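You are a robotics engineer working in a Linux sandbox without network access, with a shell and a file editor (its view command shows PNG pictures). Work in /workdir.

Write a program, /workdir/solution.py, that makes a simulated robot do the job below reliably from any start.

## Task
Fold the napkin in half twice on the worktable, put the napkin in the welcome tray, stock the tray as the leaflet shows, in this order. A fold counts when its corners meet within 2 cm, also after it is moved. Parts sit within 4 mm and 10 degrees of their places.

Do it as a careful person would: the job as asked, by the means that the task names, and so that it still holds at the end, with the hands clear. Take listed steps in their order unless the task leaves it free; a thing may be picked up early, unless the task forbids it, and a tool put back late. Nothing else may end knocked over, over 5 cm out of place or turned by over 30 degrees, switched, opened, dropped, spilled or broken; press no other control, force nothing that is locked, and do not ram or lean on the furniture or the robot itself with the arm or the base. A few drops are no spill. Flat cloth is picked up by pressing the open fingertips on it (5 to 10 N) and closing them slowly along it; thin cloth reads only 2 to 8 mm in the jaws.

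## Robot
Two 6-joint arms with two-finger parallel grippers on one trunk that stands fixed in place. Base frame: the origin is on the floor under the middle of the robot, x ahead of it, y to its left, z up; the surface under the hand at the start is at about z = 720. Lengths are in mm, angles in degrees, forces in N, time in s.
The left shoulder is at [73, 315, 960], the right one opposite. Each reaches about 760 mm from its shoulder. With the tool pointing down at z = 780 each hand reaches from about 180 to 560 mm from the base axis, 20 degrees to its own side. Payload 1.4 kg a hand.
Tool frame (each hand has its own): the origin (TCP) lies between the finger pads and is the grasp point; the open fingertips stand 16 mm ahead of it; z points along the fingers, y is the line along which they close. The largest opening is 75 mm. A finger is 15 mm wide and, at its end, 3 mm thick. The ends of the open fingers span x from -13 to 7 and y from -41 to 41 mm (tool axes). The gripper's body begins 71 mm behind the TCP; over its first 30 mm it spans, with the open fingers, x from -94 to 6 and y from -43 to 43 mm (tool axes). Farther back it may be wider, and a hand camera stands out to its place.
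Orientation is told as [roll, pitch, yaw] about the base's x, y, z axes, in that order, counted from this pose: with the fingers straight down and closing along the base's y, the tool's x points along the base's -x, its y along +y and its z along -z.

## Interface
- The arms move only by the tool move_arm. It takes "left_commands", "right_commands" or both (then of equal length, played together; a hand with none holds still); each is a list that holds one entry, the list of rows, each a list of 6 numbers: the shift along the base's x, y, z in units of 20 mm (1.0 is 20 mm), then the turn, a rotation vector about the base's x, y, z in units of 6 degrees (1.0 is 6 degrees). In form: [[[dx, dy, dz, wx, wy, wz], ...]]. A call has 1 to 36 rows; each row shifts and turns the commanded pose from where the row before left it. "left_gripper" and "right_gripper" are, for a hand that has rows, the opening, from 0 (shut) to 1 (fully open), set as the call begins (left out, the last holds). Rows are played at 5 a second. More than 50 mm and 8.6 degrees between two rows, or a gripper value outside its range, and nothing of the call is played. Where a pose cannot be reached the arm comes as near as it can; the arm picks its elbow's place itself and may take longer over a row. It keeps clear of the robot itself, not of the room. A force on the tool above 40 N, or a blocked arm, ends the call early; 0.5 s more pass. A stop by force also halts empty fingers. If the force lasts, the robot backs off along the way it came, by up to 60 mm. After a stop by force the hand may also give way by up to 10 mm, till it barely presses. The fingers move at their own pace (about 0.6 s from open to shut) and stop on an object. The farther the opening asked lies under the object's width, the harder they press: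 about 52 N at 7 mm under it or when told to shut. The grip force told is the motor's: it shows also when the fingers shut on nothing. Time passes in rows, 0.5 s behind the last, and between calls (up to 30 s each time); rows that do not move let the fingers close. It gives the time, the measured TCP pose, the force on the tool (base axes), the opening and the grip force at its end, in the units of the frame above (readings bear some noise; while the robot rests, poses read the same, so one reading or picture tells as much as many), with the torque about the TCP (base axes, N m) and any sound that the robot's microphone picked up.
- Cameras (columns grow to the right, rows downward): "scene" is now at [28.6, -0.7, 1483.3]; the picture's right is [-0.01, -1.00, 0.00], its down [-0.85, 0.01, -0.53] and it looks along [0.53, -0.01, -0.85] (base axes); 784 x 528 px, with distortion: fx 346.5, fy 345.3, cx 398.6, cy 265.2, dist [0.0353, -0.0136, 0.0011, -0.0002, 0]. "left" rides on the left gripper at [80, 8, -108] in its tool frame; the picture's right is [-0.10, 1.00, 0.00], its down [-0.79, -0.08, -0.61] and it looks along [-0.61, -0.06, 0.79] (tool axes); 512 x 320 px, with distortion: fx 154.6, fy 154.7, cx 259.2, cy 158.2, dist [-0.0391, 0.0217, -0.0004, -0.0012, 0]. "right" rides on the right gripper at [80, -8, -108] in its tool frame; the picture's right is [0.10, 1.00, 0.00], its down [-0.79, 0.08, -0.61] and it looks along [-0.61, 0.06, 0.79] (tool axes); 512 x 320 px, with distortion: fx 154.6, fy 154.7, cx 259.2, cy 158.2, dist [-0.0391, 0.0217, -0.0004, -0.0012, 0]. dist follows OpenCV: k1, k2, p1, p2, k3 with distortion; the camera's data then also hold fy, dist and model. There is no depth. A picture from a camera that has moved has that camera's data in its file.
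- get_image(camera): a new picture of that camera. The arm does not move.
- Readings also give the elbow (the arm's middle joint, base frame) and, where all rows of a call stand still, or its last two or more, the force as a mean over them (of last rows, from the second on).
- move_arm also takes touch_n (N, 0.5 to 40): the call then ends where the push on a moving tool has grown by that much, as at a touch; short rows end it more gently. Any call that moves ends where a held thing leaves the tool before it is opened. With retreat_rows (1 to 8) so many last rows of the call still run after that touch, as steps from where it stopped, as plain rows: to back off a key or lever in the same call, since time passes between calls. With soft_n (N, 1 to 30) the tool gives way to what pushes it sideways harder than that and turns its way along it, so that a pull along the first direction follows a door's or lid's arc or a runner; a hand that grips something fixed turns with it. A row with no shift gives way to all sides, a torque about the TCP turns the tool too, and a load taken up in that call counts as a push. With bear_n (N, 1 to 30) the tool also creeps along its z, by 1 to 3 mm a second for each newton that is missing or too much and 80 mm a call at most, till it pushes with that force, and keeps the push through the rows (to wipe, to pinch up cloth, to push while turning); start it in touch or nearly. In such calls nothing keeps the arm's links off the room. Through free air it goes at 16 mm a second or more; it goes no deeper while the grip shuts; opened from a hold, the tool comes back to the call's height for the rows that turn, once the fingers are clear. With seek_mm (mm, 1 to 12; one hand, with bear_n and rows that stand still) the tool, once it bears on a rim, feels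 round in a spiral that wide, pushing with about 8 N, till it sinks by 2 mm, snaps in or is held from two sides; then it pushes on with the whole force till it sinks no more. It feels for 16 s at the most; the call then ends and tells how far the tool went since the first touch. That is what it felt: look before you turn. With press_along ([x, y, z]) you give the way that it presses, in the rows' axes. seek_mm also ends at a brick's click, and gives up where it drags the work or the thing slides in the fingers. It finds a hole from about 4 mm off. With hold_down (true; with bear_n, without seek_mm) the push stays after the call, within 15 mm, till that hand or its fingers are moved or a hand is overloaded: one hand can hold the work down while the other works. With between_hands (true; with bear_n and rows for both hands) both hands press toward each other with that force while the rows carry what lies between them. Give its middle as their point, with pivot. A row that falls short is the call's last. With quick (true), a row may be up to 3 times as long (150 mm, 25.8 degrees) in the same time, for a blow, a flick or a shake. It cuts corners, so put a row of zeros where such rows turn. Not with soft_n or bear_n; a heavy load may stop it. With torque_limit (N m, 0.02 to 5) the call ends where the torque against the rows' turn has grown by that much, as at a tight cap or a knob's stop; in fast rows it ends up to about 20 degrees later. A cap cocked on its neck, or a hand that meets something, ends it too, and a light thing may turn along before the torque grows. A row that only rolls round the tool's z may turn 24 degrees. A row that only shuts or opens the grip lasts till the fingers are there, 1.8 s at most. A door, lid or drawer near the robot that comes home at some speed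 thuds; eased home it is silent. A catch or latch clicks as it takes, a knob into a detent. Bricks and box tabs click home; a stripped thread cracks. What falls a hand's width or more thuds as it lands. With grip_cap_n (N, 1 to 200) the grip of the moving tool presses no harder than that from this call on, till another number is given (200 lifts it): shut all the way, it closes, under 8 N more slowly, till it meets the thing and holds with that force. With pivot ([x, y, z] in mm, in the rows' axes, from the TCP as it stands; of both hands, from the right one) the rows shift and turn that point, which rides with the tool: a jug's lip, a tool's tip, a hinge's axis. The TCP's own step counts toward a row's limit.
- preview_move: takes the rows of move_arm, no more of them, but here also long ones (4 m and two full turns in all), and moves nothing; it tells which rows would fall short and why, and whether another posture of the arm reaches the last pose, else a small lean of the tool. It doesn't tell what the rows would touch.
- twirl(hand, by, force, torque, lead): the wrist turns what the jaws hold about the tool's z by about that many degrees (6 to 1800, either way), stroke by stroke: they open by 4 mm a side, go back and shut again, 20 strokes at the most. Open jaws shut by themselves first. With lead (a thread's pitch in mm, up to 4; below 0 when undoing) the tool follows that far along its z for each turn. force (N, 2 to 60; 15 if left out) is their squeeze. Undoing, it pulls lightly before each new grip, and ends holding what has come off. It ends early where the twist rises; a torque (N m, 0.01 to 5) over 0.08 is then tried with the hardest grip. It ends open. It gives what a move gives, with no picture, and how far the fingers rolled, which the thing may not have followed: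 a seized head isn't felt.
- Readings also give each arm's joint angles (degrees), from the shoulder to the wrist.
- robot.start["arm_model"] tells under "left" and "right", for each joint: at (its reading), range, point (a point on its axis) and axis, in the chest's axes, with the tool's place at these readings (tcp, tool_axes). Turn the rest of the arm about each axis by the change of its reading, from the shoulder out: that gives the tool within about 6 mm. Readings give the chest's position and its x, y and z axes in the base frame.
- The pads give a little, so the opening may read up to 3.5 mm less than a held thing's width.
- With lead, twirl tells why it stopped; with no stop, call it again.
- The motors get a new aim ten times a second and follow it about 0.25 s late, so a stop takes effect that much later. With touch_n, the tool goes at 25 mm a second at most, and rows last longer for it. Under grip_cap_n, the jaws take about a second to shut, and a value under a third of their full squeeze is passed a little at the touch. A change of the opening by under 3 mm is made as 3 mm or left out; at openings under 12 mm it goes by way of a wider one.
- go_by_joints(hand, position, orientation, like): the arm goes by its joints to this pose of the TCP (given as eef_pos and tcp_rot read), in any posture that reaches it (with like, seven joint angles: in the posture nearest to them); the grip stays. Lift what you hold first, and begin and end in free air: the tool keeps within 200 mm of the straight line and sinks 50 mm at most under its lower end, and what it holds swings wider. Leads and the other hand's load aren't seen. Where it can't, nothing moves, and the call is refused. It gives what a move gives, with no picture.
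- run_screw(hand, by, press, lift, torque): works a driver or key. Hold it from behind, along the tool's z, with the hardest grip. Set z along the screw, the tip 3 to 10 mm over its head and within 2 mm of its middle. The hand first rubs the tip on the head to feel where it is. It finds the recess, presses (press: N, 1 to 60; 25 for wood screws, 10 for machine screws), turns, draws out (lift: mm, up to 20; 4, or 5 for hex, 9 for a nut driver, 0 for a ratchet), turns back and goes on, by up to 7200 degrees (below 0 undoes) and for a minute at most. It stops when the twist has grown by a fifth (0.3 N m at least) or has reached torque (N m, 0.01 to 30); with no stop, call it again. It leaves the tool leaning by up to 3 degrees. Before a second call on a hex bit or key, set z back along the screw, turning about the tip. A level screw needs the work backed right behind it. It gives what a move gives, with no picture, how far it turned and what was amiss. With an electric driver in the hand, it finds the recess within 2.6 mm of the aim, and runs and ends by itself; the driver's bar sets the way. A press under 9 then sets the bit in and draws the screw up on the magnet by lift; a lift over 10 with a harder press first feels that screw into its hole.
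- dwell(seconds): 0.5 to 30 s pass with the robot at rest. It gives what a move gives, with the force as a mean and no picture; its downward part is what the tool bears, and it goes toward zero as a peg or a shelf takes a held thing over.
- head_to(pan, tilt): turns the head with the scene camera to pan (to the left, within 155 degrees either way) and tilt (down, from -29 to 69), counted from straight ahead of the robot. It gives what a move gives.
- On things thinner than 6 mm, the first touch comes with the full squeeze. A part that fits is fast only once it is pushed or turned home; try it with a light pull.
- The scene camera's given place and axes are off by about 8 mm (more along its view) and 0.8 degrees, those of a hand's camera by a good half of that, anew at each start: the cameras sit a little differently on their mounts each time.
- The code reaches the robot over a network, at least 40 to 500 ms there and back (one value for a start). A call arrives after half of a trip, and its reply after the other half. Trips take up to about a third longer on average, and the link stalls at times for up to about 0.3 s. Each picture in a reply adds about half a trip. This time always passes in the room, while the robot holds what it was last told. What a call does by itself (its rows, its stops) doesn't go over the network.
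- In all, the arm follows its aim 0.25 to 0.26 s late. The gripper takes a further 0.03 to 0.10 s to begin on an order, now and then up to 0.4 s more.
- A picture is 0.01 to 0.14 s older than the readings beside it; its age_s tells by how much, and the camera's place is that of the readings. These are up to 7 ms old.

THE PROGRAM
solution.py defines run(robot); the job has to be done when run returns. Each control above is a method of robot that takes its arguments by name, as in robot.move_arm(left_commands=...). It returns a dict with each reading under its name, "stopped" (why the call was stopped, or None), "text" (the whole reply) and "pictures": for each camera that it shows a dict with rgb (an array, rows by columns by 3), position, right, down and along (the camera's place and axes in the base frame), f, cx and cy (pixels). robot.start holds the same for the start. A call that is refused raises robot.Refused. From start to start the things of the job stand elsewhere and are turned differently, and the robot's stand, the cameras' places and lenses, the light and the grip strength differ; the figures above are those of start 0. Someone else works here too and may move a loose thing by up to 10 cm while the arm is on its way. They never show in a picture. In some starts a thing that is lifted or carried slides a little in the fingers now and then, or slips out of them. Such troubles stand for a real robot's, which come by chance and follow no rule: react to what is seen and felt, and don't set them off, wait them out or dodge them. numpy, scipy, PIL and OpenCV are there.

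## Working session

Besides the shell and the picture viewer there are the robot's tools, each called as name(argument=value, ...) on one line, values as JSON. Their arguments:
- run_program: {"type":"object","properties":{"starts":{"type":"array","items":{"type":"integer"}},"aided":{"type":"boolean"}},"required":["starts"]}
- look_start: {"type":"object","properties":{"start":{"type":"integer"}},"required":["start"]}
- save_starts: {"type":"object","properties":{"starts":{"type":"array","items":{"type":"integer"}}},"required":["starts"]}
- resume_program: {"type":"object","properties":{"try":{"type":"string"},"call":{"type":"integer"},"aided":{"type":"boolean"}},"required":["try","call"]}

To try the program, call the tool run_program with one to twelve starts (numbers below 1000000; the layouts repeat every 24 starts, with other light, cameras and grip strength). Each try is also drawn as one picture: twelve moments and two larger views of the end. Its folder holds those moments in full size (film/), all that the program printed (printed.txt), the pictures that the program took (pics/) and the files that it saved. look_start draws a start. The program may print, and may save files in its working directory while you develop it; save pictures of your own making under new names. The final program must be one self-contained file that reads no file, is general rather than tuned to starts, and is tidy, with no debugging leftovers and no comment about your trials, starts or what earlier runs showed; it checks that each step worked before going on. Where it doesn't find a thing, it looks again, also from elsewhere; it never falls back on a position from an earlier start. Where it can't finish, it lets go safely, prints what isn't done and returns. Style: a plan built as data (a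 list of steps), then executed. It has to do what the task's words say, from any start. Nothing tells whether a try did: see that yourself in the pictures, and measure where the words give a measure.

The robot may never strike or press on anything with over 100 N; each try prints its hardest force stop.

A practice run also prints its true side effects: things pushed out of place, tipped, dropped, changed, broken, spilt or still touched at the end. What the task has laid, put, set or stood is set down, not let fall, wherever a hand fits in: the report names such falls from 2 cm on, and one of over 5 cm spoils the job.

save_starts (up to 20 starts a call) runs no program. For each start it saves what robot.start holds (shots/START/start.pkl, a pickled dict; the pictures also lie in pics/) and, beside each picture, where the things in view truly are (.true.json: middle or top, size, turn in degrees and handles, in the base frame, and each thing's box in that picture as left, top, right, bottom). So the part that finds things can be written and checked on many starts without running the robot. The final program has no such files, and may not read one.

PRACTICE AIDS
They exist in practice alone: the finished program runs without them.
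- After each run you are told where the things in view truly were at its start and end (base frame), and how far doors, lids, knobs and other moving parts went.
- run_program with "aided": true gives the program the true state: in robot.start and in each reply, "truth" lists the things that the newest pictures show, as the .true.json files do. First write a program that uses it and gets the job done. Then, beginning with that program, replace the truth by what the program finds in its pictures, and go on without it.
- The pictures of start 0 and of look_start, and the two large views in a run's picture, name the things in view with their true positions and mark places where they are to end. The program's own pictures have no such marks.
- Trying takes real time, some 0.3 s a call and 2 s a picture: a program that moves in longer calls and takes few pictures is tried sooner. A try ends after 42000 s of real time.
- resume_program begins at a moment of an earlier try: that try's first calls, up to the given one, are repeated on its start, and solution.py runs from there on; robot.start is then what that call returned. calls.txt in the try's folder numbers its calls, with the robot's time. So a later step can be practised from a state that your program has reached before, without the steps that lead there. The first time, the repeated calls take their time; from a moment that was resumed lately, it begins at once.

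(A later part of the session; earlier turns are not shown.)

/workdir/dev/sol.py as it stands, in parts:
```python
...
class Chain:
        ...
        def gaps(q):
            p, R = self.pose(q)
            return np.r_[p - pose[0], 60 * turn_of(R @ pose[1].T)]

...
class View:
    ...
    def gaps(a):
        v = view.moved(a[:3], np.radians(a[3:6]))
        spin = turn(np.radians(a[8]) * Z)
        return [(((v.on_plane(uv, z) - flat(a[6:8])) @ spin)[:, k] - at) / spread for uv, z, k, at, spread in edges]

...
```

run_program(starts=[1032,1034,1036,1038,1039,1041,1043,1044,1046,1048,1050,1052], aided=true)

```text
start 1032: the program ran to its end; ended at 854 s after 376 calls; force stops 0; side effects: none; picture: runs/119_start1032/film.png
truly, at the start (base frame, mm): napkin middle [457.0, 40.0, 742.0], its own corners [[462.0, 38.0, 720.0], [503.0, -40.0, 725.0], [401.0, 6.0, 721.0], [464.0, 132.0, 721.0]], 20% lying open; worktable top [660.0, -5.0, 720.0], turned -90.0 degrees; welcome tray top [536.0, -276.0, 726.0], turned 166.0 degrees; welcome tray middle [521.0, -337.0, 734.0], turned 166.0 degrees; schnapps flask middle [333.0, 363.0, 790.0], turned -149.0 degrees; cranberry jam jar middle [661.0, 262.0, 740.0], turned -86.0 degrees; apricot jam jar middle [267.0, 301.0, 740.0], turned 87.0 degrees; little honey jar middle [602.0, 360.0, 753.0], turned -122.0 degrees; pewter cup middle [539.0, 404.0, 751.0], turned 52.0 degrees; pewter cup middle [424.0, 365.0, 751.0], turned -92.0 degrees; souvenir cow bell middle [422.0, 285.0, 757.0], turned -92.0 degrees; wooden heart middle [410.0, 481.0, 730.0], turned 179.0 degrees; pantry board middle [463.0, 324.0, 724.0], turned -92.0 degrees
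truly, at the end (base frame, mm): napkin middle [511.0, -30.0, 724.0], its own corners [[439.0, 40.0, 721.0], [413.0, -4.0, 734.0], [442.0, 32.0, 730.0], [445.0, 44.0, 721.0]], 29% lying open; worktable top [660.0, -5.0, 720.0], turned -90.0 degrees; welcome tray top [536.0, -276.0, 726.0], turned 166.0 degrees; welcome tray middle [521.0, -337.0, 734.0], turned 166.0 degrees; schnapps flask middle [333.0, 363.0, 790.0], turned -149.0 degrees; cranberry jam jar middle [661.0, 262.0, 740.0], turned -86.0 degrees; apricot jam jar middle [267.0, 301.0, 740.0], turned 87.0 degrees; little honey jar middle [602.0, 360.0, 753.0], turned -122.0 degrees; pewter cup middle [539.0, 404.0, 751.0], turned 52.0 degrees; pewter cup middle [424.0, 365.0, 751.0], turned -92.0 degrees; souvenir cow bell middle [422.0, 285.0, 757.0], turned -92.0 degrees; wooden heart middle [410.0, 481.0, 730.0], turned 179.0 degrees
EXC update(pinches=list(a[0].values())); log('PLAN',w.handlings,[(x.name[0],p.point.round(),round(p.yaw),p.lean) for x,p in a[0].items()])
                                                                                             ^^^^^^^^^^^
AttributeError: 'NoneType' object has no attribute 'values'

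start 1034: the program ran to its end; ended at 518 s after 244 calls; force stops 0; side effects: none; picture: runs/119_start1034/film.png
truly, at the start (base frame, mm): napkin middle [507.0, 90.0, 742.0], its own corners [[512.0, 88.0, 720.0], [553.0, 10.0, 725.0], [451.0, 56.0, 721.0], [514.0, 182.0, 721.0]], 20% lying open; worktable top [710.0, 45.0, 720.0], turned -90.0 degrees; welcome tray top [589.0, -256.0, 726.0], turned 158.0 degrees; welcome tray middle [565.0, -314.0, 734.0], turned 158.0 degrees; schnapps flask middle [622.0, 447.0, 790.0], turned -78.0 degrees; cranberry jam jar middle [638.0, 369.0, 753.0], turned -78.0 degrees; apricot jam jar middle [387.0, 305.0, 753.0], turned -1.0 degrees; little honey jar middle [565.0, 354.0, 753.0], turned -78.0 degrees; pewter cup middle [501.0, 464.0, 751.0], turned 85.0 degrees; pewter cup middle [429.0, 436.0, 751.0], turned -13.0 degrees; souvenir cow bell middle [446.0, 292.0, 757.0], turned 97.0 degrees; wooden heart middle [394.0, 359.0, 759.0], turned -172.0 degrees; pantry board middle [522.0, 386.0, 724.0], turned -78.0 degrees
truly, at the end (base frame, mm): napkin middle [507.0, -12.0, 723.0], its own corners [[435.0, 61.0, 721.0], [444.0, 47.0, 727.0], [426.0, 48.0, 728.0], [431.0, 52.0, 727.0]], 26% lying open; worktable top [710.0, 45.0, 720.0], turned -90.0 degrees; welcome tray top [589.0, -256.0, 726.0], turned 158.0 degrees; welcome tray middle [565.0, -314.0, 734.0], turned 158.0 degrees; schnapps flask middle [622.0, 447.0, 790.0], turned -78.0 degrees; cranberry jam jar middle [638.0, 369.0, 753.0], turned -78.0 degrees; apricot jam jar middle [387.0, 305.0, 753.0], turned -1.0 degrees; little honey jar middle [565.0, 354.0, 753.0], turned -78.0 degrees; pewter cup middle [501.0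, 464.0, 751.0], turned 85.0 degrees; pewter cup middle [429.0, 436.0, 751.0], turned -13.0 degrees; souvenir cow bell middle [446.0, 292.0, 757.0], turned 97.0 degrees; wooden heart middle [394.0, 359.0, 759.0], turned -172.0 degrees
EXC update(pinches=list(a[0].values())); log('PLAN',w.handlings,[(x.name[0],p.point.round(),round(p.yaw),p.lean) for x,p in a[0].items()])
                                                                                             ^^^^^^^^^^^
AttributeError: 'NoneType' object has no attribute 'values'

start 1036: the program ran to its end; ended at 687 s after 313 calls; force stops 0; side effects: none; picture: runs/119_start1036/film.png
truly, at the start (base frame, mm): napkin middle [507.0, -60.0, 742.0], its own corners [[512.0, -62.0, 720.0], [553.0, -140.0, 725.0], [451.0, -94.0, 721.0], [514.0, 32.0, 721.0]], 20% lying open; worktable top [710.0, -105.0, 720.0], turned -90.0 degrees; welcome tray top [546.0, -400.0, 726.0], turned 156.0 degrees; welcome tray middle [520.0, -457.0, 734.0], turned 156.0 degrees; schnapps flask middle [651.0, 252.0, 790.0], turned -50.0 degrees; cranberry jam jar middle [388.0, 215.0, 753.0], turned 89.0 degrees; apricot jam jar middle [316.0, 316.0, 740.0], turned -93.0 degrees; little honey jar middle [545.0, 190.0, 753.0], turned -90.0 degrees; pewter cup middle [560.0, 358.0, 736.0], turned -4.0 degrees; pewter cup middle [647.0, 361.0, 736.0], turned 178.0 degrees; souvenir cow bell middle [470.0, 190.0, 757.0], turned -90.0 degrees; wooden heart middle [434.0, 311.0, 759.0], turned -64.0 degrees; pantry board middle [510.0, 230.0, 724.0], turned -90.0 degrees
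truly, at the end (base frame, mm): napkin middle [490.0, -74.0, 722.0], its own corners [[626.0, 3.0, 721.0], [339.0, -18.0, 721.0], [338.0, -17.0, 722.0], [625.0, 8.0, 721.0]], 50% lying open; worktable top [710.0, -105.0, 720.0], turned -90.0 degrees; welcome tray top [546.0, -400.0, 726.0], turned 156.0 degrees; welcome tray middle [520.0, -457.0, 734.0], turned 156.0 degrees; schnapps flask middle [651.0, 252.0, 790.0], turned -50.0 degrees; cranberry jam jar middle [388.0, 215.0, 753.0], turned 89.0 degrees; apricot jam jar middle [316.0, 316.0, 740.0], turned -93.0 degrees; little honey jar middle [545.0, 190.0, 753.0], turned -90.0 degrees; pewter cup middle [560.0, 358.0, 736.0], turned -4.0 degrees; pewter cup middle [647.0, 361.0, 736.0], turned 178.0 degrees; souvenir cow bell middle [470.0, 190.0, 757.0], turned -90.0 degrees; wooden heart middle [434.0, 311.0, 759.0], turned -64.0 degrees
EXC update(pinches=list(a[0].values())); log('PLAN',w.handlings,[(x.name[0],p.point.round(),round(p.yaw),p.lean) for x,p in a[0].items()])
                                                                                             ^^^^^^^^^^^
AttributeError: 'NoneType' object has no attribute 'values'

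start 1038: the program ran to its end; ended at 645 s after 308 calls; force stops 0; side effects: none; picture: runs/119_start1038/film.png
truly, at the start (base frame, mm): napkin middle [507.0, 40.0, 742.0], its own corners [[512.0, 38.0, 720.0], [553.0, -40.0, 725.0], [451.0, 6.0, 721.0], [514.0, 132.0, 721.0]], 20% lying open; worktable top [710.0, -5.0, 720.0], turned -90.0 degrees; welcome tray top [526.0, -356.0, 726.0], turned 30.0 degrees; welcome tray middle [494.0, -302.0, 734.0], turned 30.0 degrees; schnapps flask middle [604.0, 418.0, 790.0], turned 39.0 degrees; cranberry jam jar middle [688.0, 304.0, 740.0], turned 89.0 degrees; apricot jam jar middle [392.0, 195.0, 740.0], turned 7.0 degrees; little honey jar middle [530.0, 292.0, 753.0], turned -86.0 degrees; pewter cup middle [525.0, 372.0, 751.0], turned -86.0 degrees; pewter cup middle [357.0, 353.0, 751.0], turned 159.0 degrees; souvenir cow bell middle [441.0, 409.0, 757.0], turned -107.0 degrees; wooden heart middle [313.0, 444.0, 729.0], turned 37.0 degrees; pantry board middle [493.0, 330.0, 724.0], turned -86.0 degrees
truly, at the end (base frame, mm): napkin middle [556.0, -33.0, 723.0], its own corners [[490.0, 41.0, 724.0], [490.0, 34.0, 732.0], [504.0, 46.0, 732.0], [493.0, 43.0, 723.0]], 26% lying open; worktable top [710.0, -5.0, 720.0], turned -90.0 degrees; welcome tray top [532.0, -377.0, 726.0], turned 30.0 degrees; welcome tray middle [501.0, -323.0, 734.0], turned 30.0 degrees; schnapps flask middle [604.0, 418.0, 790.0], turned 39.0 degrees; cranberry jam jar middle [688.0, 304.0, 740.0], turned 89.0 degrees; apricot jam jar middle [415.0, 497.0, 744.0], turned 102.0 degrees; little honey jar middle [530.0, 292.0, 753.0], turned -86.0 degrees; pewter cup middle [525.0, 372.0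, 751.0], turned -86.0 degrees; pewter cup middle [357.0, 353.0, 751.0], turned 159.0 degrees; souvenir cow bell middle [441.0, 409.0, 757.0], turned -107.0 degrees; wooden heart middle [313.0, 444.0, 729.0], turned 37.0 degrees

start 1039: the program ran to its end; ended at 547 s after 263 calls; force stops 0; side effects: none; picture: runs/119_start1039/film.png
truly, at the start (base frame, mm): napkin middle [507.0, -110.0, 742.0], its own corners [[512.0, -112.0, 720.0], [553.0, -190.0, 725.0], [451.0, -144.0, 721.0], [514.0, -18.0, 721.0]], 20% lying open; worktable top [710.0, -155.0, 720.0], turned -90.0 degrees; welcome tray top [506.0, -583.0, 726.0], turned -81.0 degrees; welcome tray middle [568.0, -573.0, 734.0], turned -81.0 degrees; schnapps flask middle [639.0, 242.0, 790.0], turned -35.0 degrees; cranberry jam jar middle [654.0, 165.0, 753.0], turned 92.0 degrees; apricot jam jar middle [378.0, 53.0, 740.0], turned 176.0 degrees; little honey jar middle [547.0, 137.0, 753.0], turned -92.0 degrees; pewter cup middle [408.0, 206.0, 751.0], turned 5.0 degrees; pewter cup middle [549.0, 315.0, 736.0], turned 173.0 degrees; souvenir cow bell middle [472.0, 140.0, 757.0], turned -92.0 degrees; wooden heart middle [413.0, 261.0, 759.0], turned 108.0 degrees; pantry board middle [513.0, 178.0, 724.0], turned -92.0 degrees
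truly, at the end (base frame, mm): napkin middle [513.0, 13.0, 724.0], its own corners [[418.0, -41.0, 721.0], [446.0, -53.0, 721.0], [450.0, -56.0, 721.0], [444.0, -52.0, 724.0]], 28% lying open; worktable top [710.0, -155.0, 720.0], turned -90.0 degrees; welcome tray top [446.0, -473.0, 726.0], turned -83.0 degrees; welcome tray middle [509.0, -465.0, 734.0], turned -83.0 degrees; schnapps flask middle [639.0, 242.0, 790.0], turned -35.0 degrees; cranberry jam jar middle [654.0, 165.0, 753.0], turned 92.0 degrees; apricot jam jar middle [441.0, 350.0, 744.0], turned -26.0 degrees; little honey jar middle [547.0, 137.0, 753.0], turned -92.0 degrees; pewter cup middle [408.0, 206.0, 751.0], turned 5.0 degrees; pewter cup middle [549.0, 315.0, 736.0], turned 173.0 degrees; souvenir cow bell middle [472.0, 140.0, 757.0], turned -92.0 degrees; wooden heart middle [413.0, 261.0, 759.0], turned 108.0 degrees
EXC update(pinches=list(a[0].values())); log('PLAN',w.handlings,[(x.name[0],p.point.round(),round(p.yaw),p.lean) for x,p in a[0].items()])
                                                                                             ^^^^^^^^^^^
AttributeError: 'NoneType' object has no attribute 'values'

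start 1041: the program ran to its end; ended at 717 s after 298 calls; force stops 0; side effects: none; picture: runs/119_start1041/film.png
truly, at the start (base frame, mm): napkin middle [507.0, -110.0, 742.0], its own corners [[512.0, -112.0, 720.0], [553.0, -190.0, 725.0], [451.0, -144.0, 721.0], [514.0, -18.0, 721.0]], 20% lying open; worktable top [710.0, -155.0, 720.0], turned -90.0 degrees; welcome tray top [520.0, -568.0, 726.0], turned -16.0 degrees; welcome tray middle [537.0, -507.0, 734.0], turned -16.0 degrees; schnapps flask middle [644.0, 270.0, 790.0], turned 3.0 degrees; cranberry jam jar middle [699.0, 158.0, 740.0], turned 92.0 degrees; apricot jam jar middle [399.0, 180.0, 753.0], turned -168.0 degrees; little honey jar middle [541.0, 152.0, 753.0], turned -90.0 degrees; pewter cup middle [548.0, 261.0, 751.0], turned -29.0 degrees; pewter cup middle [380.0, 58.0, 736.0], turned 178.0 degrees; souvenir cow bell middle [466.0, 153.0, 757.0], turned -90.0 degrees; wooden heart middle [369.0, 243.0, 759.0], turned 150.0 degrees; pantry board middle [507.0, 193.0, 724.0], turned -90.0 degrees
truly, at the end (base frame, mm): napkin middle [555.0, 24.0, 725.0], its own corners [[480.0, -43.0, 723.0], [456.0, -8.0, 724.0], [485.0, -51.0, 721.0], [505.0, -48.0, 728.0]], 28% lying open; worktable top [710.0, -155.0, 720.0], turned -90.0 degrees; welcome tray top [489.0, -560.0, 726.0], turned -17.0 degrees; welcome tray middle [507.0, -499.0, 734.0], turned -17.0 degrees; schnapps flask middle [644.0, 270.0, 790.0], turned 3.0 degrees; cranberry jam jar middle [699.0, 158.0, 740.0], turned 92.0 degrees; apricot jam jar middle [399.0, 180.0, 753.0], turned -168.0 degrees; little honey jar middle [541.0, 152.0, 753.0], turned -90.0 degrees; pewter cup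 middle [548.0, 261.0, 751.0], turned -29.0 degrees; pewter cup middle [442.0, 369.0, 742.0], turned -98.0 degrees; souvenir cow bell middle [466.0, 153.0, 757.0], turned -90.0 degrees; wooden heart middle [369.0, 243.0, 759.0], turned 150.0 degrees
EXC update(pinches=list(a[0].values())); log('PLAN',w.handlings,[(x.name[0],p.point.round(),round(p.yaw),p.lean) for x,p in a[0].items()])
                                                                                             ^^^^^^^^^^^
AttributeError: 'NoneType' object has no attribute 'values'

start 1043: the program ran to its end; ended at 847 s after 378 calls; force stops 0; side effects: none; picture: runs/119_start1043/film.png
truly, at the start (base frame, mm): napkin middle [457.0, -60.0, 742.0], its own corners [[462.0, -62.0, 720.0], [503.0, -140.0, 725.0], [401.0, -94.0, 721.0], [464.0, 32.0, 721.0]], 20% lying open; worktable top [660.0, -105.0, 720.0], turned -90.0 degrees; welcome tray top [479.0, -417.0, 726.0], turned 9.0 degrees; welcome tray middle [470.0, -355.0, 734.0], turned 9.0 degrees; schnapps flask middle [687.0, 217.0, 740.0], turned 87.0 degrees; cranberry jam jar middle [570.0, 190.0, 753.0], turned -90.0 degrees; apricot jam jar middle [331.0, 94.0, 740.0], turned -5.0 degrees; little honey jar middle [262.0, 205.0, 739.0], turned 94.0 degrees; pewter cup middle [495.0, 270.0, 751.0], turned -90.0 degrees; pewter cup middle [420.0, 270.0, 751.0], turned -90.0 degrees; souvenir cow bell middle [420.0, 190.0, 757.0], turned -90.0 degrees; wooden heart middle [416.0, 369.0, 730.0], turned 180.0 degrees; pantry board middle [460.0, 230.0, 724.0], turned -90.0 degrees
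truly, at the end (base frame, mm): napkin middle [525.0, 23.0, 723.0], its own corners [[430.0, -10.0, 723.0], [444.0, -39.0, 722.0], [443.0, -41.0, 721.0], [449.0, -15.0, 735.0]], 27% lying open; worktable top [660.0, -105.0, 720.0], turned -90.0 degrees; welcome tray top [480.0, -450.0, 726.0], turned 9.0 degrees; welcome tray middle [470.0, -388.0, 734.0], turned 9.0 degrees; schnapps flask middle [687.0, 217.0, 740.0], turned 87.0 degrees; cranberry jam jar middle [570.0, 191.0, 753.0], turned -90.0 degrees; apricot jam jar middle [317.0, 406.0, 744.0], turned 100.0 degrees; little honey jar middle [262.0, 205.0, 739.0], turned 94.0 degrees; pewter cup middle [495.0, 271.0, 751.0], turned -90.0 degrees; pewter cup middle [420.0, 271.0, 751.0], turned -90.0 degrees; souvenir cow bell middle [420.0, 191.0, 757.0], turned -90.0 degrees; wooden heart middle [416.0, 369.0, 730.0], turned 180.0 degrees
EXC update(pinches=list(a[0].values())); log('PLAN',w.handlings,[(x.name[0],p.point.round(),round(p.yaw),p.lean) for x,p in a[0].items()])
                                                                                             ^^^^^^^^^^^
AttributeError: 'NoneType' object has no attribute 'values'

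start 1044: the program ran to its end; ended at 1155 s after 450 calls; force stops 0; side effects: none; picture: runs/119_start1044/film.png
truly, at the start (base frame, mm): napkin middle [507.0, 90.0, 742.0], its own corners [[512.0, 88.0, 720.0], [553.0, 10.0, 725.0], [451.0, 56.0, 721.0], [514.0, 182.0, 721.0]], 20% lying open; worktable top [710.0, 45.0, 720.0], turned -90.0 degrees; welcome tray top [476.0, -158.0, 726.0], turned -173.0 degrees; welcome tray middle [484.0, -220.0, 734.0], turned -173.0 degrees; schnapps flask middle [739.0, 458.0, 740.0], turned -86.0 degrees; cranberry jam jar middle [662.0, 263.0, 740.0], turned 9.0 degrees; apricot jam jar middle [397.0, 311.0, 753.0], turned 63.0 degrees; little honey jar middle [552.0, 342.0, 753.0], turned -86.0 degrees; pewter cup middle [659.0, 370.0, 751.0], turned 114.0 degrees; pewter cup middle [460.0, 437.0, 751.0], turned -21.0 degrees; souvenir cow bell middle [478.0, 337.0, 757.0], turned -86.0 degrees; wooden heart middle [587.0, 460.0, 759.0], turned -92.0 degrees; pantry board middle [515.0, 380.0, 724.0], turned -86.0 degrees
truly, at the end (base frame, mm): napkin middle [514.0, 38.0, 724.0], its own corners [[460.0, 112.0, 722.0], [423.0, 95.0, 724.0], [463.0, 124.0, 721.0], [460.0, 116.0, 721.0]], 27% lying open; worktable top [710.0, 45.0, 720.0], turned -90.0 degrees; welcome tray top [476.0, -182.0, 726.0], turned -172.0 degrees; welcome tray middle [484.0, -244.0, 734.0], turned -172.0 degrees; schnapps flask middle [739.0, 458.0, 740.0], turned -86.0 degrees; cranberry jam jar middle [421.0, 551.0, 740.0], turned 0.0 degrees; apricot jam jar middle [397.0, 311.0, 753.0], turned 64.0 degrees; little honey jar middle [553.0, 342.0, 753.0], turned -86.0 degrees; pewter cup middle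 [659.0, 370.0, 751.0], turned 114.0 degrees; pewter cup middle [460.0, 437.0, 751.0], turned -21.0 degrees; souvenir cow bell middle [478.0, 337.0, 757.0], turned -86.0 degrees; wooden heart middle [587.0, 460.0, 759.0], turned -92.0 degrees; welcome tray leaflet middle [877.0, 30.0, 853.0], turned -109.0 degrees; pantry board middle [515.0, 380.0, 724.0], turned -86.0 degrees

start 1046: the program ran to its end; ended at 1051 s after 384 calls; force stops 0; side effects: none; picture: runs/119_start1046/film.png
truly, at the start (base frame, mm): napkin middle [407.0, 90.0, 742.0], its own corners [[412.0, 88.0, 720.0], [453.0, 10.0, 725.0], [351.0, 56.0, 721.0], [414.0, 182.0, 721.0]], 20% lying open; worktable top [610.0, 45.0, 720.0], turned -90.0 degrees; welcome tray top [616.0, -349.0, 726.0], turned 78.0 degrees; welcome tray middle [554.0, -336.0, 734.0], turned 78.0 degrees; schnapps flask middle [561.0, 532.0, 740.0], turned -4.0 degrees; cranberry jam jar middle [539.0, 293.0, 753.0], turned -7.0 degrees; apricot jam jar middle [273.0, 306.0, 753.0], turned 5.0 degrees; little honey jar middle [439.0, 336.0, 753.0], turned -92.0 degrees; pewter cup middle [518.0, 502.0, 736.0], turned 0.0 degrees; pewter cup middle [367.0, 419.0, 751.0], turned -92.0 degrees; souvenir cow bell middle [265.0, 375.0, 757.0], turned -2.0 degrees; wooden heart middle [297.0, 422.0, 759.0], turned -92.0 degrees; pantry board middle [405.0, 378.0, 724.0], turned -92.0 degrees
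truly, at the end (base frame, mm): napkin middle [417.0, 13.0, 724.0], its own corners [[287.0, 149.0, 738.0], [296.0, -108.0, 739.0], [513.0, -131.0, 721.0], [513.0, 162.0, 726.0]], 80% lying open; worktable top [610.0, 45.0, 720.0], turned -90.0 degrees; welcome tray top [616.0, -349.0, 726.0], turned 78.0 degrees; welcome tray middle [554.0, -336.0, 734.0], turned 78.0 degrees; schnapps flask middle [561.0, 532.0, 740.0], turned -4.0 degrees; cranberry jam jar middle [539.0, 293.0, 753.0], turned -7.0 degrees; apricot jam jar middle [273.0, 306.0, 753.0], turned 5.0 degrees; little honey jar middle [439.0, 336.0, 753.0], turned -92.0 degrees; pewter cup middle [518.0, 502.0, 736.0], turned 0.0 degrees; pewter cup middle [367.0, 419.0, 751.0], turned -92.0 degrees; souvenir cow bell middle [265.0, 375.0, 757.0], turned -2.0 degrees; wooden heart middle [297.0, 422.0, 759.0], turned -92.0 degrees; pantry board middle [405.0, 378.0, 724.0], turned -92.0 degrees

start 1048: the program ran to its end; ended at 975 s after 389 calls; force stops 0; side effects: none; picture: runs/119_start1048/film.png
truly, at the start (base frame, mm): napkin middle [407.0, 40.0, 742.0], its own corners [[412.0, 38.0, 720.0], [453.0, -40.0, 725.0], [351.0, 6.0, 721.0], [414.0, 132.0, 721.0]], 20% lying open; worktable top [610.0, -5.0, 720.0], turned -90.0 degrees; welcome tray top [545.0, -390.0, 726.0], turned 104.0 degrees; welcome tray middle [483.0, -405.0, 734.0], turned 104.0 degrees; schnapps flask middle [539.0, 496.0, 740.0], turned 2.0 degrees; cranberry jam jar middle [551.0, 266.0, 753.0], turned 166.0 degrees; apricot jam jar middle [261.0, 265.0, 753.0], turned -21.0 degrees; little honey jar middle [445.0, 290.0, 753.0], turned -90.0 degrees; pewter cup middle [278.0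, 411.0, 751.0], turned 143.0 degrees; pewter cup middle [370.0, 370.0, 751.0], turned -90.0 degrees; souvenir cow bell middle [370.0, 290.0, 757.0], turned -90.0 degrees; wooden heart middle [267.0, 329.0, 759.0], turned -140.0 degrees; pantry board middle [410.0, 330.0, 724.0], turned -90.0 degrees; welcome tray leaflet middle [719.0, 55.0, 853.0], turned -87.0 degrees
truly, at the end (base frame, mm): napkin middle [427.0, -15.0, 723.0], its own corners [[332.0, -150.0, 725.0], [518.0, -107.0, 721.0], [579.0, 105.0, 726.0], [306.0, 110.0, 727.0]], 79% lying open; worktable top [610.0, -5.0, 720.0], turned -90.0 degrees; welcome tray top [545.0, -390.0, 726.0], turned 104.0 degrees; welcome tray middle [483.0, -405.0, 734.0], turned 104.0 degrees; schnapps flask middle [539.0, 496.0, 740.0], turned 2.0 degrees; cranberry jam jar middle [551.0, 266.0, 753.0], turned 166.0 degrees; apricot jam jar middle [261.0, 265.0, 753.0], turned -21.0 degrees; little honey jar middle [445.0, 290.0, 753.0], turned -90.0 degrees; pewter cup middle [278.0, 411.0, 751.0], turned 143.0 degrees; pewter cup middle [370.0, 370.0, 751.0], turned -90.0 degrees; souvenir cow bell middle [370.0, 290.0, 757.0], turned -90.0 degrees; wooden heart middle [267.0, 329.0, 759.0], turned -140.0 degrees

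start 1050: the program ran to its end; ended at 512 s after 220 calls; force stops 0; side effects: none; picture: runs/119_start1050/film.png
truly, at the start (base frame, mm): napkin middle [457.0, 40.0, 742.0], its own corners [[462.0, 38.0, 720.0], [503.0, -40.0, 725.0], [401.0, 6.0, 721.0], [464.0, 132.0, 721.0]], 20% lying open; worktable top [660.0, -5.0, 720.0], turned -90.0 degrees; welcome tray top [477.0, -402.0, 726.0], turned 14.0 degrees; welcome tray middle [462.0, -341.0, 734.0], turned 14.0 degrees; schnapps flask middle [398.0, 492.0, 740.0], turned 4.0 degrees; cranberry jam jar middle [559.0, 401.0, 753.0], turned 155.0 degrees; apricot jam jar middle [326.0, 255.0, 753.0], turned -78.0 degrees; little honey jar middle [495.0, 294.0, 753.0], turned -88.0 degrees; pewter cup middle [492.0, 374.0, 751.0], turned -88.0 degrees; pewter cup middle [601.0, 328.0, 751.0], turned -132.0 degrees; souvenir cow bell middle [420.0, 291.0, 757.0], turned -88.0 degrees; wooden heart middle [339.0, 343.0, 759.0], turned 8.0 degrees; pantry board middle [458.0, 332.0, 724.0], turned -88.0 degrees
truly, at the end (base frame, mm): napkin middle [537.0, -45.0, 724.0], its own corners [[450.0, 1.0, 721.0], [456.0, 7.0, 725.0], [455.0, 11.0, 726.0], [464.0, 14.0, 721.0]], 25% lying open; worktable top [660.0, -5.0, 720.0], turned -90.0 degrees; welcome tray top [477.0, -402.0, 726.0], turned 14.0 degrees; welcome tray middle [462.0, -341.0, 734.0], turned 14.0 degrees; schnapps flask middle [398.0, 492.0, 740.0], turned 4.0 degrees; cranberry jam jar middle [559.0, 401.0, 753.0], turned 155.0 degrees; apricot jam jar middle [326.0, 255.0, 753.0], turned -78.0 degrees; little honey jar middle [495.0, 294.0, 753.0], turned -88.0 degrees; pewter cup middle [492.0, 374.0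, 751.0], turned -88.0 degrees; pewter cup middle [601.0, 328.0, 751.0], turned -132.0 degrees; souvenir cow bell middle [420.0, 291.0, 757.0], turned -88.0 degrees; wooden heart middle [339.0, 343.0, 759.0], turned 8.0 degrees
EXC update(pinches=list(a[0].values())); log('PLAN',w.handlings,[(x.name[0],p.point.round(),round(p.yaw),p.lean) for x,p in a[0].items()])
                                                                                             ^^^^^^^^^^^
AttributeError: 'NoneType' object has no attribute 'values'

start 1052: the program ran to its end; ended at 1128 s after 455 calls; force stops 0; side effects: none; picture: runs/119_start1052/film.png
truly, at the start (base frame, mm): napkin middle [507.0, -110.0, 742.0], its own corners [[512.0, -112.0, 720.0], [553.0, -190.0, 725.0], [451.0, -144.0, 721.0], [514.0, -18.0, 721.0]], 20% lying open; worktable top [710.0, -155.0, 720.0], turned -90.0 degrees; welcome tray top [565.0, -354.0, 726.0], turned 177.0 degrees; welcome tray middle [562.0, -417.0, 734.0], turned 177.0 degrees; schnapps flask middle [637.0, 217.0, 790.0], turned -96.0 degrees; cranberry jam jar middle [645.0, 45.0, 740.0], turned 170.0 degrees; apricot jam jar middle [401.0, 195.0, 753.0], turned -173.0 degrees; little honey jar middle [554.0, 145.0, 753.0], turned -96.0 degrees; pewter cup middle [561.0, 312.0, 736.0], turned -4.0 degrees; pewter cup middle [487.0, 232.0, 751.0], turned -96.0 degrees; souvenir cow bell middle [479.0, 153.0, 757.0], turned -96.0 degrees; wooden heart middle [435.0, 268.0, 759.0], turned -135.0 degrees; pantry board middle [523.0, 189.0, 724.0], turned -96.0 degrees
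truly, at the end (base frame, mm): napkin middle [496.0, -62.0, 723.0], its own corners [[330.0, -190.0, 722.0], [379.0, 98.0, 724.0], [620.0, -6.0, 721.0], [594.0, -177.0, 721.0]], 86% lying open; worktable top [710.0, -155.0, 720.0], turned -90.0 degrees; welcome tray top [448.0, -384.0, 726.0], turned 176.0 degrees; welcome tray middle [443.0, -447.0, 734.0], turned 176.0 degrees; schnapps flask middle [636.0, 218.0, 790.0], turned -96.0 degrees; cranberry jam jar middle [419.0, 363.0, 740.0], turned 178.0 degrees; apricot jam jar middle [401.0, 198.0, 753.0], turned -173.0 degrees; little honey jar middle [553.0, 147.0, 753.0], turned -96.0 degrees; pewter cup middle [561.0, 312.0, 736.0], turned -4.0 degrees; pewter cup middle [487.0, 234.0, 751.0], turned -96.0 degrees; souvenir cow bell middle [479.0, 155.0, 757.0], turned -96.0 degrees; wooden heart middle [435.0, 270.0, 759.0], turned -135.0 degrees; pantry board middle [523.0, 190.0, 724.0], turned -96.0 degrees; welcome tray leaflet middle [844.0, -68.0, 853.0], turned -82.0 degrees
```

```bash
cd /workdir/dev; cat > l13.sh <<'E'
#!/bin/bash
for d in /workdir/runs/$1_*; do echo "== ${d##*start}: $(grep -E "DID|TRIAL|TROUBLE|LATE|Error" $d/log.txt | sed -E 's/^\[([0-9]+)[^]]*\] DID spread/\1 sp/; s/^\[[^]]*\]//; s/ +/ /g; s/DID |TRIAL |fold_|stopped in //g; s/ xy.*//; s/(sp [A-Za-z]+) gaps.*/\1/; s/gaps //; s/the commanded.*//; s/True/+/; s/False/-/; s/ ?[23][0-9][0-9][],]//g; s/TROUBLE (.{40}).*/!\1/' | tr '\n' ';' | cut -c1-520)"; done
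E
chmod +x l13.sh; ./l13.sh 119
```

```text
== 1032:  !the napkin is not in the fingers ['sprea;247 sp +; once + [ 4, 5,; swivel + [ 5, 7,; again - [48, 15, 41, 7, 10, 54]; D op 1.8>1.8 lifted 8 end 8; C op 2.2>2.2 lifted 8 end 12; B the hands cannot hold the napkin there;AttributeError: 'NoneType' object has no attribute 'values';
== 1034:  !the napkin is not in the fingers ['sprea;105 sp +; once + [ 2, 13,; swivel + [ 2, 9,; again + [14, 7, 5, 10, 11, 6]; C the hands cannot hold the napkin there; A the hands cannot hold the napkin there; B the hands cannot hold the napkin there;AttributeError: 'NoneType' object has no attribute 'values';
== 1036:  !row 5 (left hand): the held thing left t; !the napkin is not in the fingers ['sprea;186 sp +; once + [ 7, 6,; swivel + [ 5, 5,; !the napkin is not where it was seen ['pi; !the napkin is not where it was seen ['pi; !the napkin is not where it was seen ['pi; D op 1.9>1.9 lifted 4 end 4;AttributeError: 'NoneType' object has no attribute 'values';
== 1038: 137 sp +; once + [ 13, 6,; swivel + [ 12, 3,; again - [9, 27, 30, 7, 32, 11]; D the napkin is not in the fingers; A op 10.3>10.6 lifted 11 end 11; B op 2.4>2.4 lifted 7 end 6; C op 1.9>1.9 lifted 17 end 29; !the tray is out of reach ['napkin_step',;
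== 1039: 119 sp +; once + [ 17, 6,; swivel + [ 16, 7,; again - [26, 12, 5, 19, 30, 9]; D the napkin is not in the fingers; C the hands cannot hold the napkin there; B the hands cannot hold the napkin there;AttributeError: 'NoneType' object has no attribute 'values';
== 1041:  !the napkin is not in the fingers ['sprea;132 sp +; once + [ 16, 8,; swivel + [ 13, 7,; again - [49, 8, 51, 7, 3, 46]; D the napkin is not in the fingers; C the hands cannot hold the napkin there; B op 1.9>1.9 lifted 15 end 18;AttributeError: 'NoneType' object has no attribute 'values';
== 1043:  !the napkin is not in the fingers ['sprea; !the corners are out of reach ['spread', ;244 sp +; once + [ 7, 14,; swivel + [ 6, 13,; again + [15, 15, 2, 15, 13, 15]; C op 2.2>2.2 lifted 20 end 24; A op 2.2>2.2 lifted 18 end 17; B the hands cannot hold the napkin there;AttributeError: 'NoneType' object has no attribute 'values';
== 1044:  !the corners are out of reach ['spread', ;132 sp +; once + [ 23, 5,; swivel - [ 23, 5,;287 sp +; once + [ 7, 8,; swivel + [ 7, 8,; again - [40, 9, 41, 5, 13, 42]; A the hands cannot hold the napkin there; C the hands cannot hold the napkin there; D the hands cannot hold the napkin there; B the hands cannot hold the napkin there; LATE;
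== 1046:  !the napkin is not in the fingers ['sprea; !row 19 (left hand): the held thing left ; !the napkin is not in the fingers ['sprea; !row 7 (left hand): the held thing left t; LATE;
== 1048: 89 sp +; once + [ 81, 2,; swivel - [ 79, 4,; !the right hand cannot reach [ 297. -115.; LATE;
== 1050: 85 sp +; once + [ 5, 7,; swivel + [ 4, 8,; again - [14, 9, 4, 20, 16, 7]; B op 2.0>2.0 lifted 4 end 5; A op 1.7>1.7 lifted 4 end 1; C op 2.7>2.7 lifted 5 end 8;AttributeError: 'NoneType' object has no attribute 'values';
== 1052:  !the corners are out of reach ['spread', ; !the napkin is not in the fingers ['sprea; !row 5 (right hand): the held thing left ;212 sp +; once - [16, 39,; LATE;
```

```bash
cd /workdir/dev; wc -l src/*.py; cat l13.sh; ./l13.sh 119 | cut -c1-260 | head -120
```

```text
   237 src/a_geometry.py
   163 src/b_table.py
   370 src/c_arms.py
    61 src/d_room.py
   292 src/e_models.py
   303 src/f_things.py
   173 src/g_cloth.py
   209 src/k_hands.py
   560 src/l_parts.py
   802 src/m_napkin.py
    86 src/z_job.py
  3256 total
#!/bin/bash
for d in /workdir/runs/$1_*; do echo "== ${d##*start}: $(grep -E "DID|TRIAL|TROUBLE|LATE|Error" $d/log.txt | sed -E 's/^\[([0-9]+)[^]]*\] DID spread/\1 sp/; s/^\[[^]]*\]//; s/ +/ /g; s/DID |TRIAL |fold_|stopped in //g; s/ xy.*//; s/(sp [A-Za-z]+) gaps.*/\1/; s/gaps //; s/the commanded.*//; s/True/+/; s/False/-/; s/ ?[23][0-9][0-9][],]//g; s/TROUBLE (.{40}).*/!\1/' | tr '\n' ';' | cut -c1-520)"; done
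== 1032:  !the napkin is not in the fingers ['sprea;247 sp +; once + [ 4, 5,; swivel + [ 5, 7,; again - [48, 15, 41, 7, 10, 54]; D op 1.8>1.8 lifted 8 end 8; C op 2.2>2.2 lifted 8 end 12; B the hands cannot hold the napkin there;AttributeError: 'NoneType' obje
== 1034:  !the napkin is not in the fingers ['sprea;105 sp +; once + [ 2, 13,; swivel + [ 2, 9,; again + [14, 7, 5, 10, 11, 6]; C the hands cannot hold the napkin there; A the hands cannot hold the napkin there; B the hands cannot hold the napkin there;Attribu
== 1036:  !row 5 (left hand): the held thing left t; !the napkin is not in the fingers ['sprea;186 sp +; once + [ 7, 6,; swivel + [ 5, 5,; !the napkin is not where it was seen ['pi; !the napkin is not where it was seen ['pi; !the napkin is not where it was see
== 1038: 137 sp +; once + [ 13, 6,; swivel + [ 12, 3,; again - [9, 27, 30, 7, 32, 11]; D the napkin is not in the fingers; A op 10.3>10.6 lifted 11 end 11; B op 2.4>2.4 lifted 7 end 6; C op 1.9>1.9 lifted 17 end 29; !the tray is out of reach ['napkin_step',;
== 1039: 119 sp +; once + [ 17, 6,; swivel + [ 16, 7,; again - [26, 12, 5, 19, 30, 9]; D the napkin is not in the fingers; C the hands cannot hold the napkin there; B the hands cannot hold the napkin there;AttributeError: 'NoneType' object has no attribute 'va
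== 1041:  !the napkin is not in the fingers ['sprea;132 sp +; once + [ 16, 8,; swivel + [ 13, 7,; again - [49, 8, 51, 7, 3, 46]; D the napkin is not in the fingers; C the hands cannot hold the napkin there; B op 1.9>1.9 lifted 15 end 18;AttributeError: 'NoneTy
== 1043:  !the napkin is not in the fingers ['sprea; !the corners are out of reach ['spread', ;244 sp +; once + [ 7, 14,; swivel + [ 6, 13,; again + [15, 15, 2, 15, 13, 15]; C op 2.2>2.2 lifted 20 end 24; A op 2.2>2.2 lifted 18 end 17; B the hands cannot hold 
== 1044:  !the corners are out of reach ['spread', ;132 sp +; once + [ 23, 5,; swivel - [ 23, 5,;287 sp +; once + [ 7, 8,; swivel + [ 7, 8,; again - [40, 9, 41, 5, 13, 42]; A the hands cannot hold the napkin there; C the hands cannot hold the napkin there; D t
== 1046:  !the napkin is not in the fingers ['sprea; !row 19 (left hand): the held thing left ; !the napkin is not in the fingers ['sprea; !row 7 (left hand): the held thing left t; LATE;
== 1048: 89 sp +; once + [ 81, 2,; swivel - [ 79, 4,; !the right hand cannot reach [ 297. -115.; LATE;
== 1050: 85 sp +; once + [ 5, 7,; swivel + [ 4, 8,; again - [14, 9, 4, 20, 16, 7]; B op 2.0>2.0 lifted 4 end 5; A op 1.7>1.7 lifted 4 end 1; C op 2.7>2.7 lifted 5 end 8;AttributeError: 'NoneType' object has no attribute 'values';
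== 1052:  !the corners are out of reach ['spread', ; !the napkin is not in the fingers ['sprea; !row 5 (right hand): the held thing left ;212 sp +; once - [16, 39,; LATE;
```

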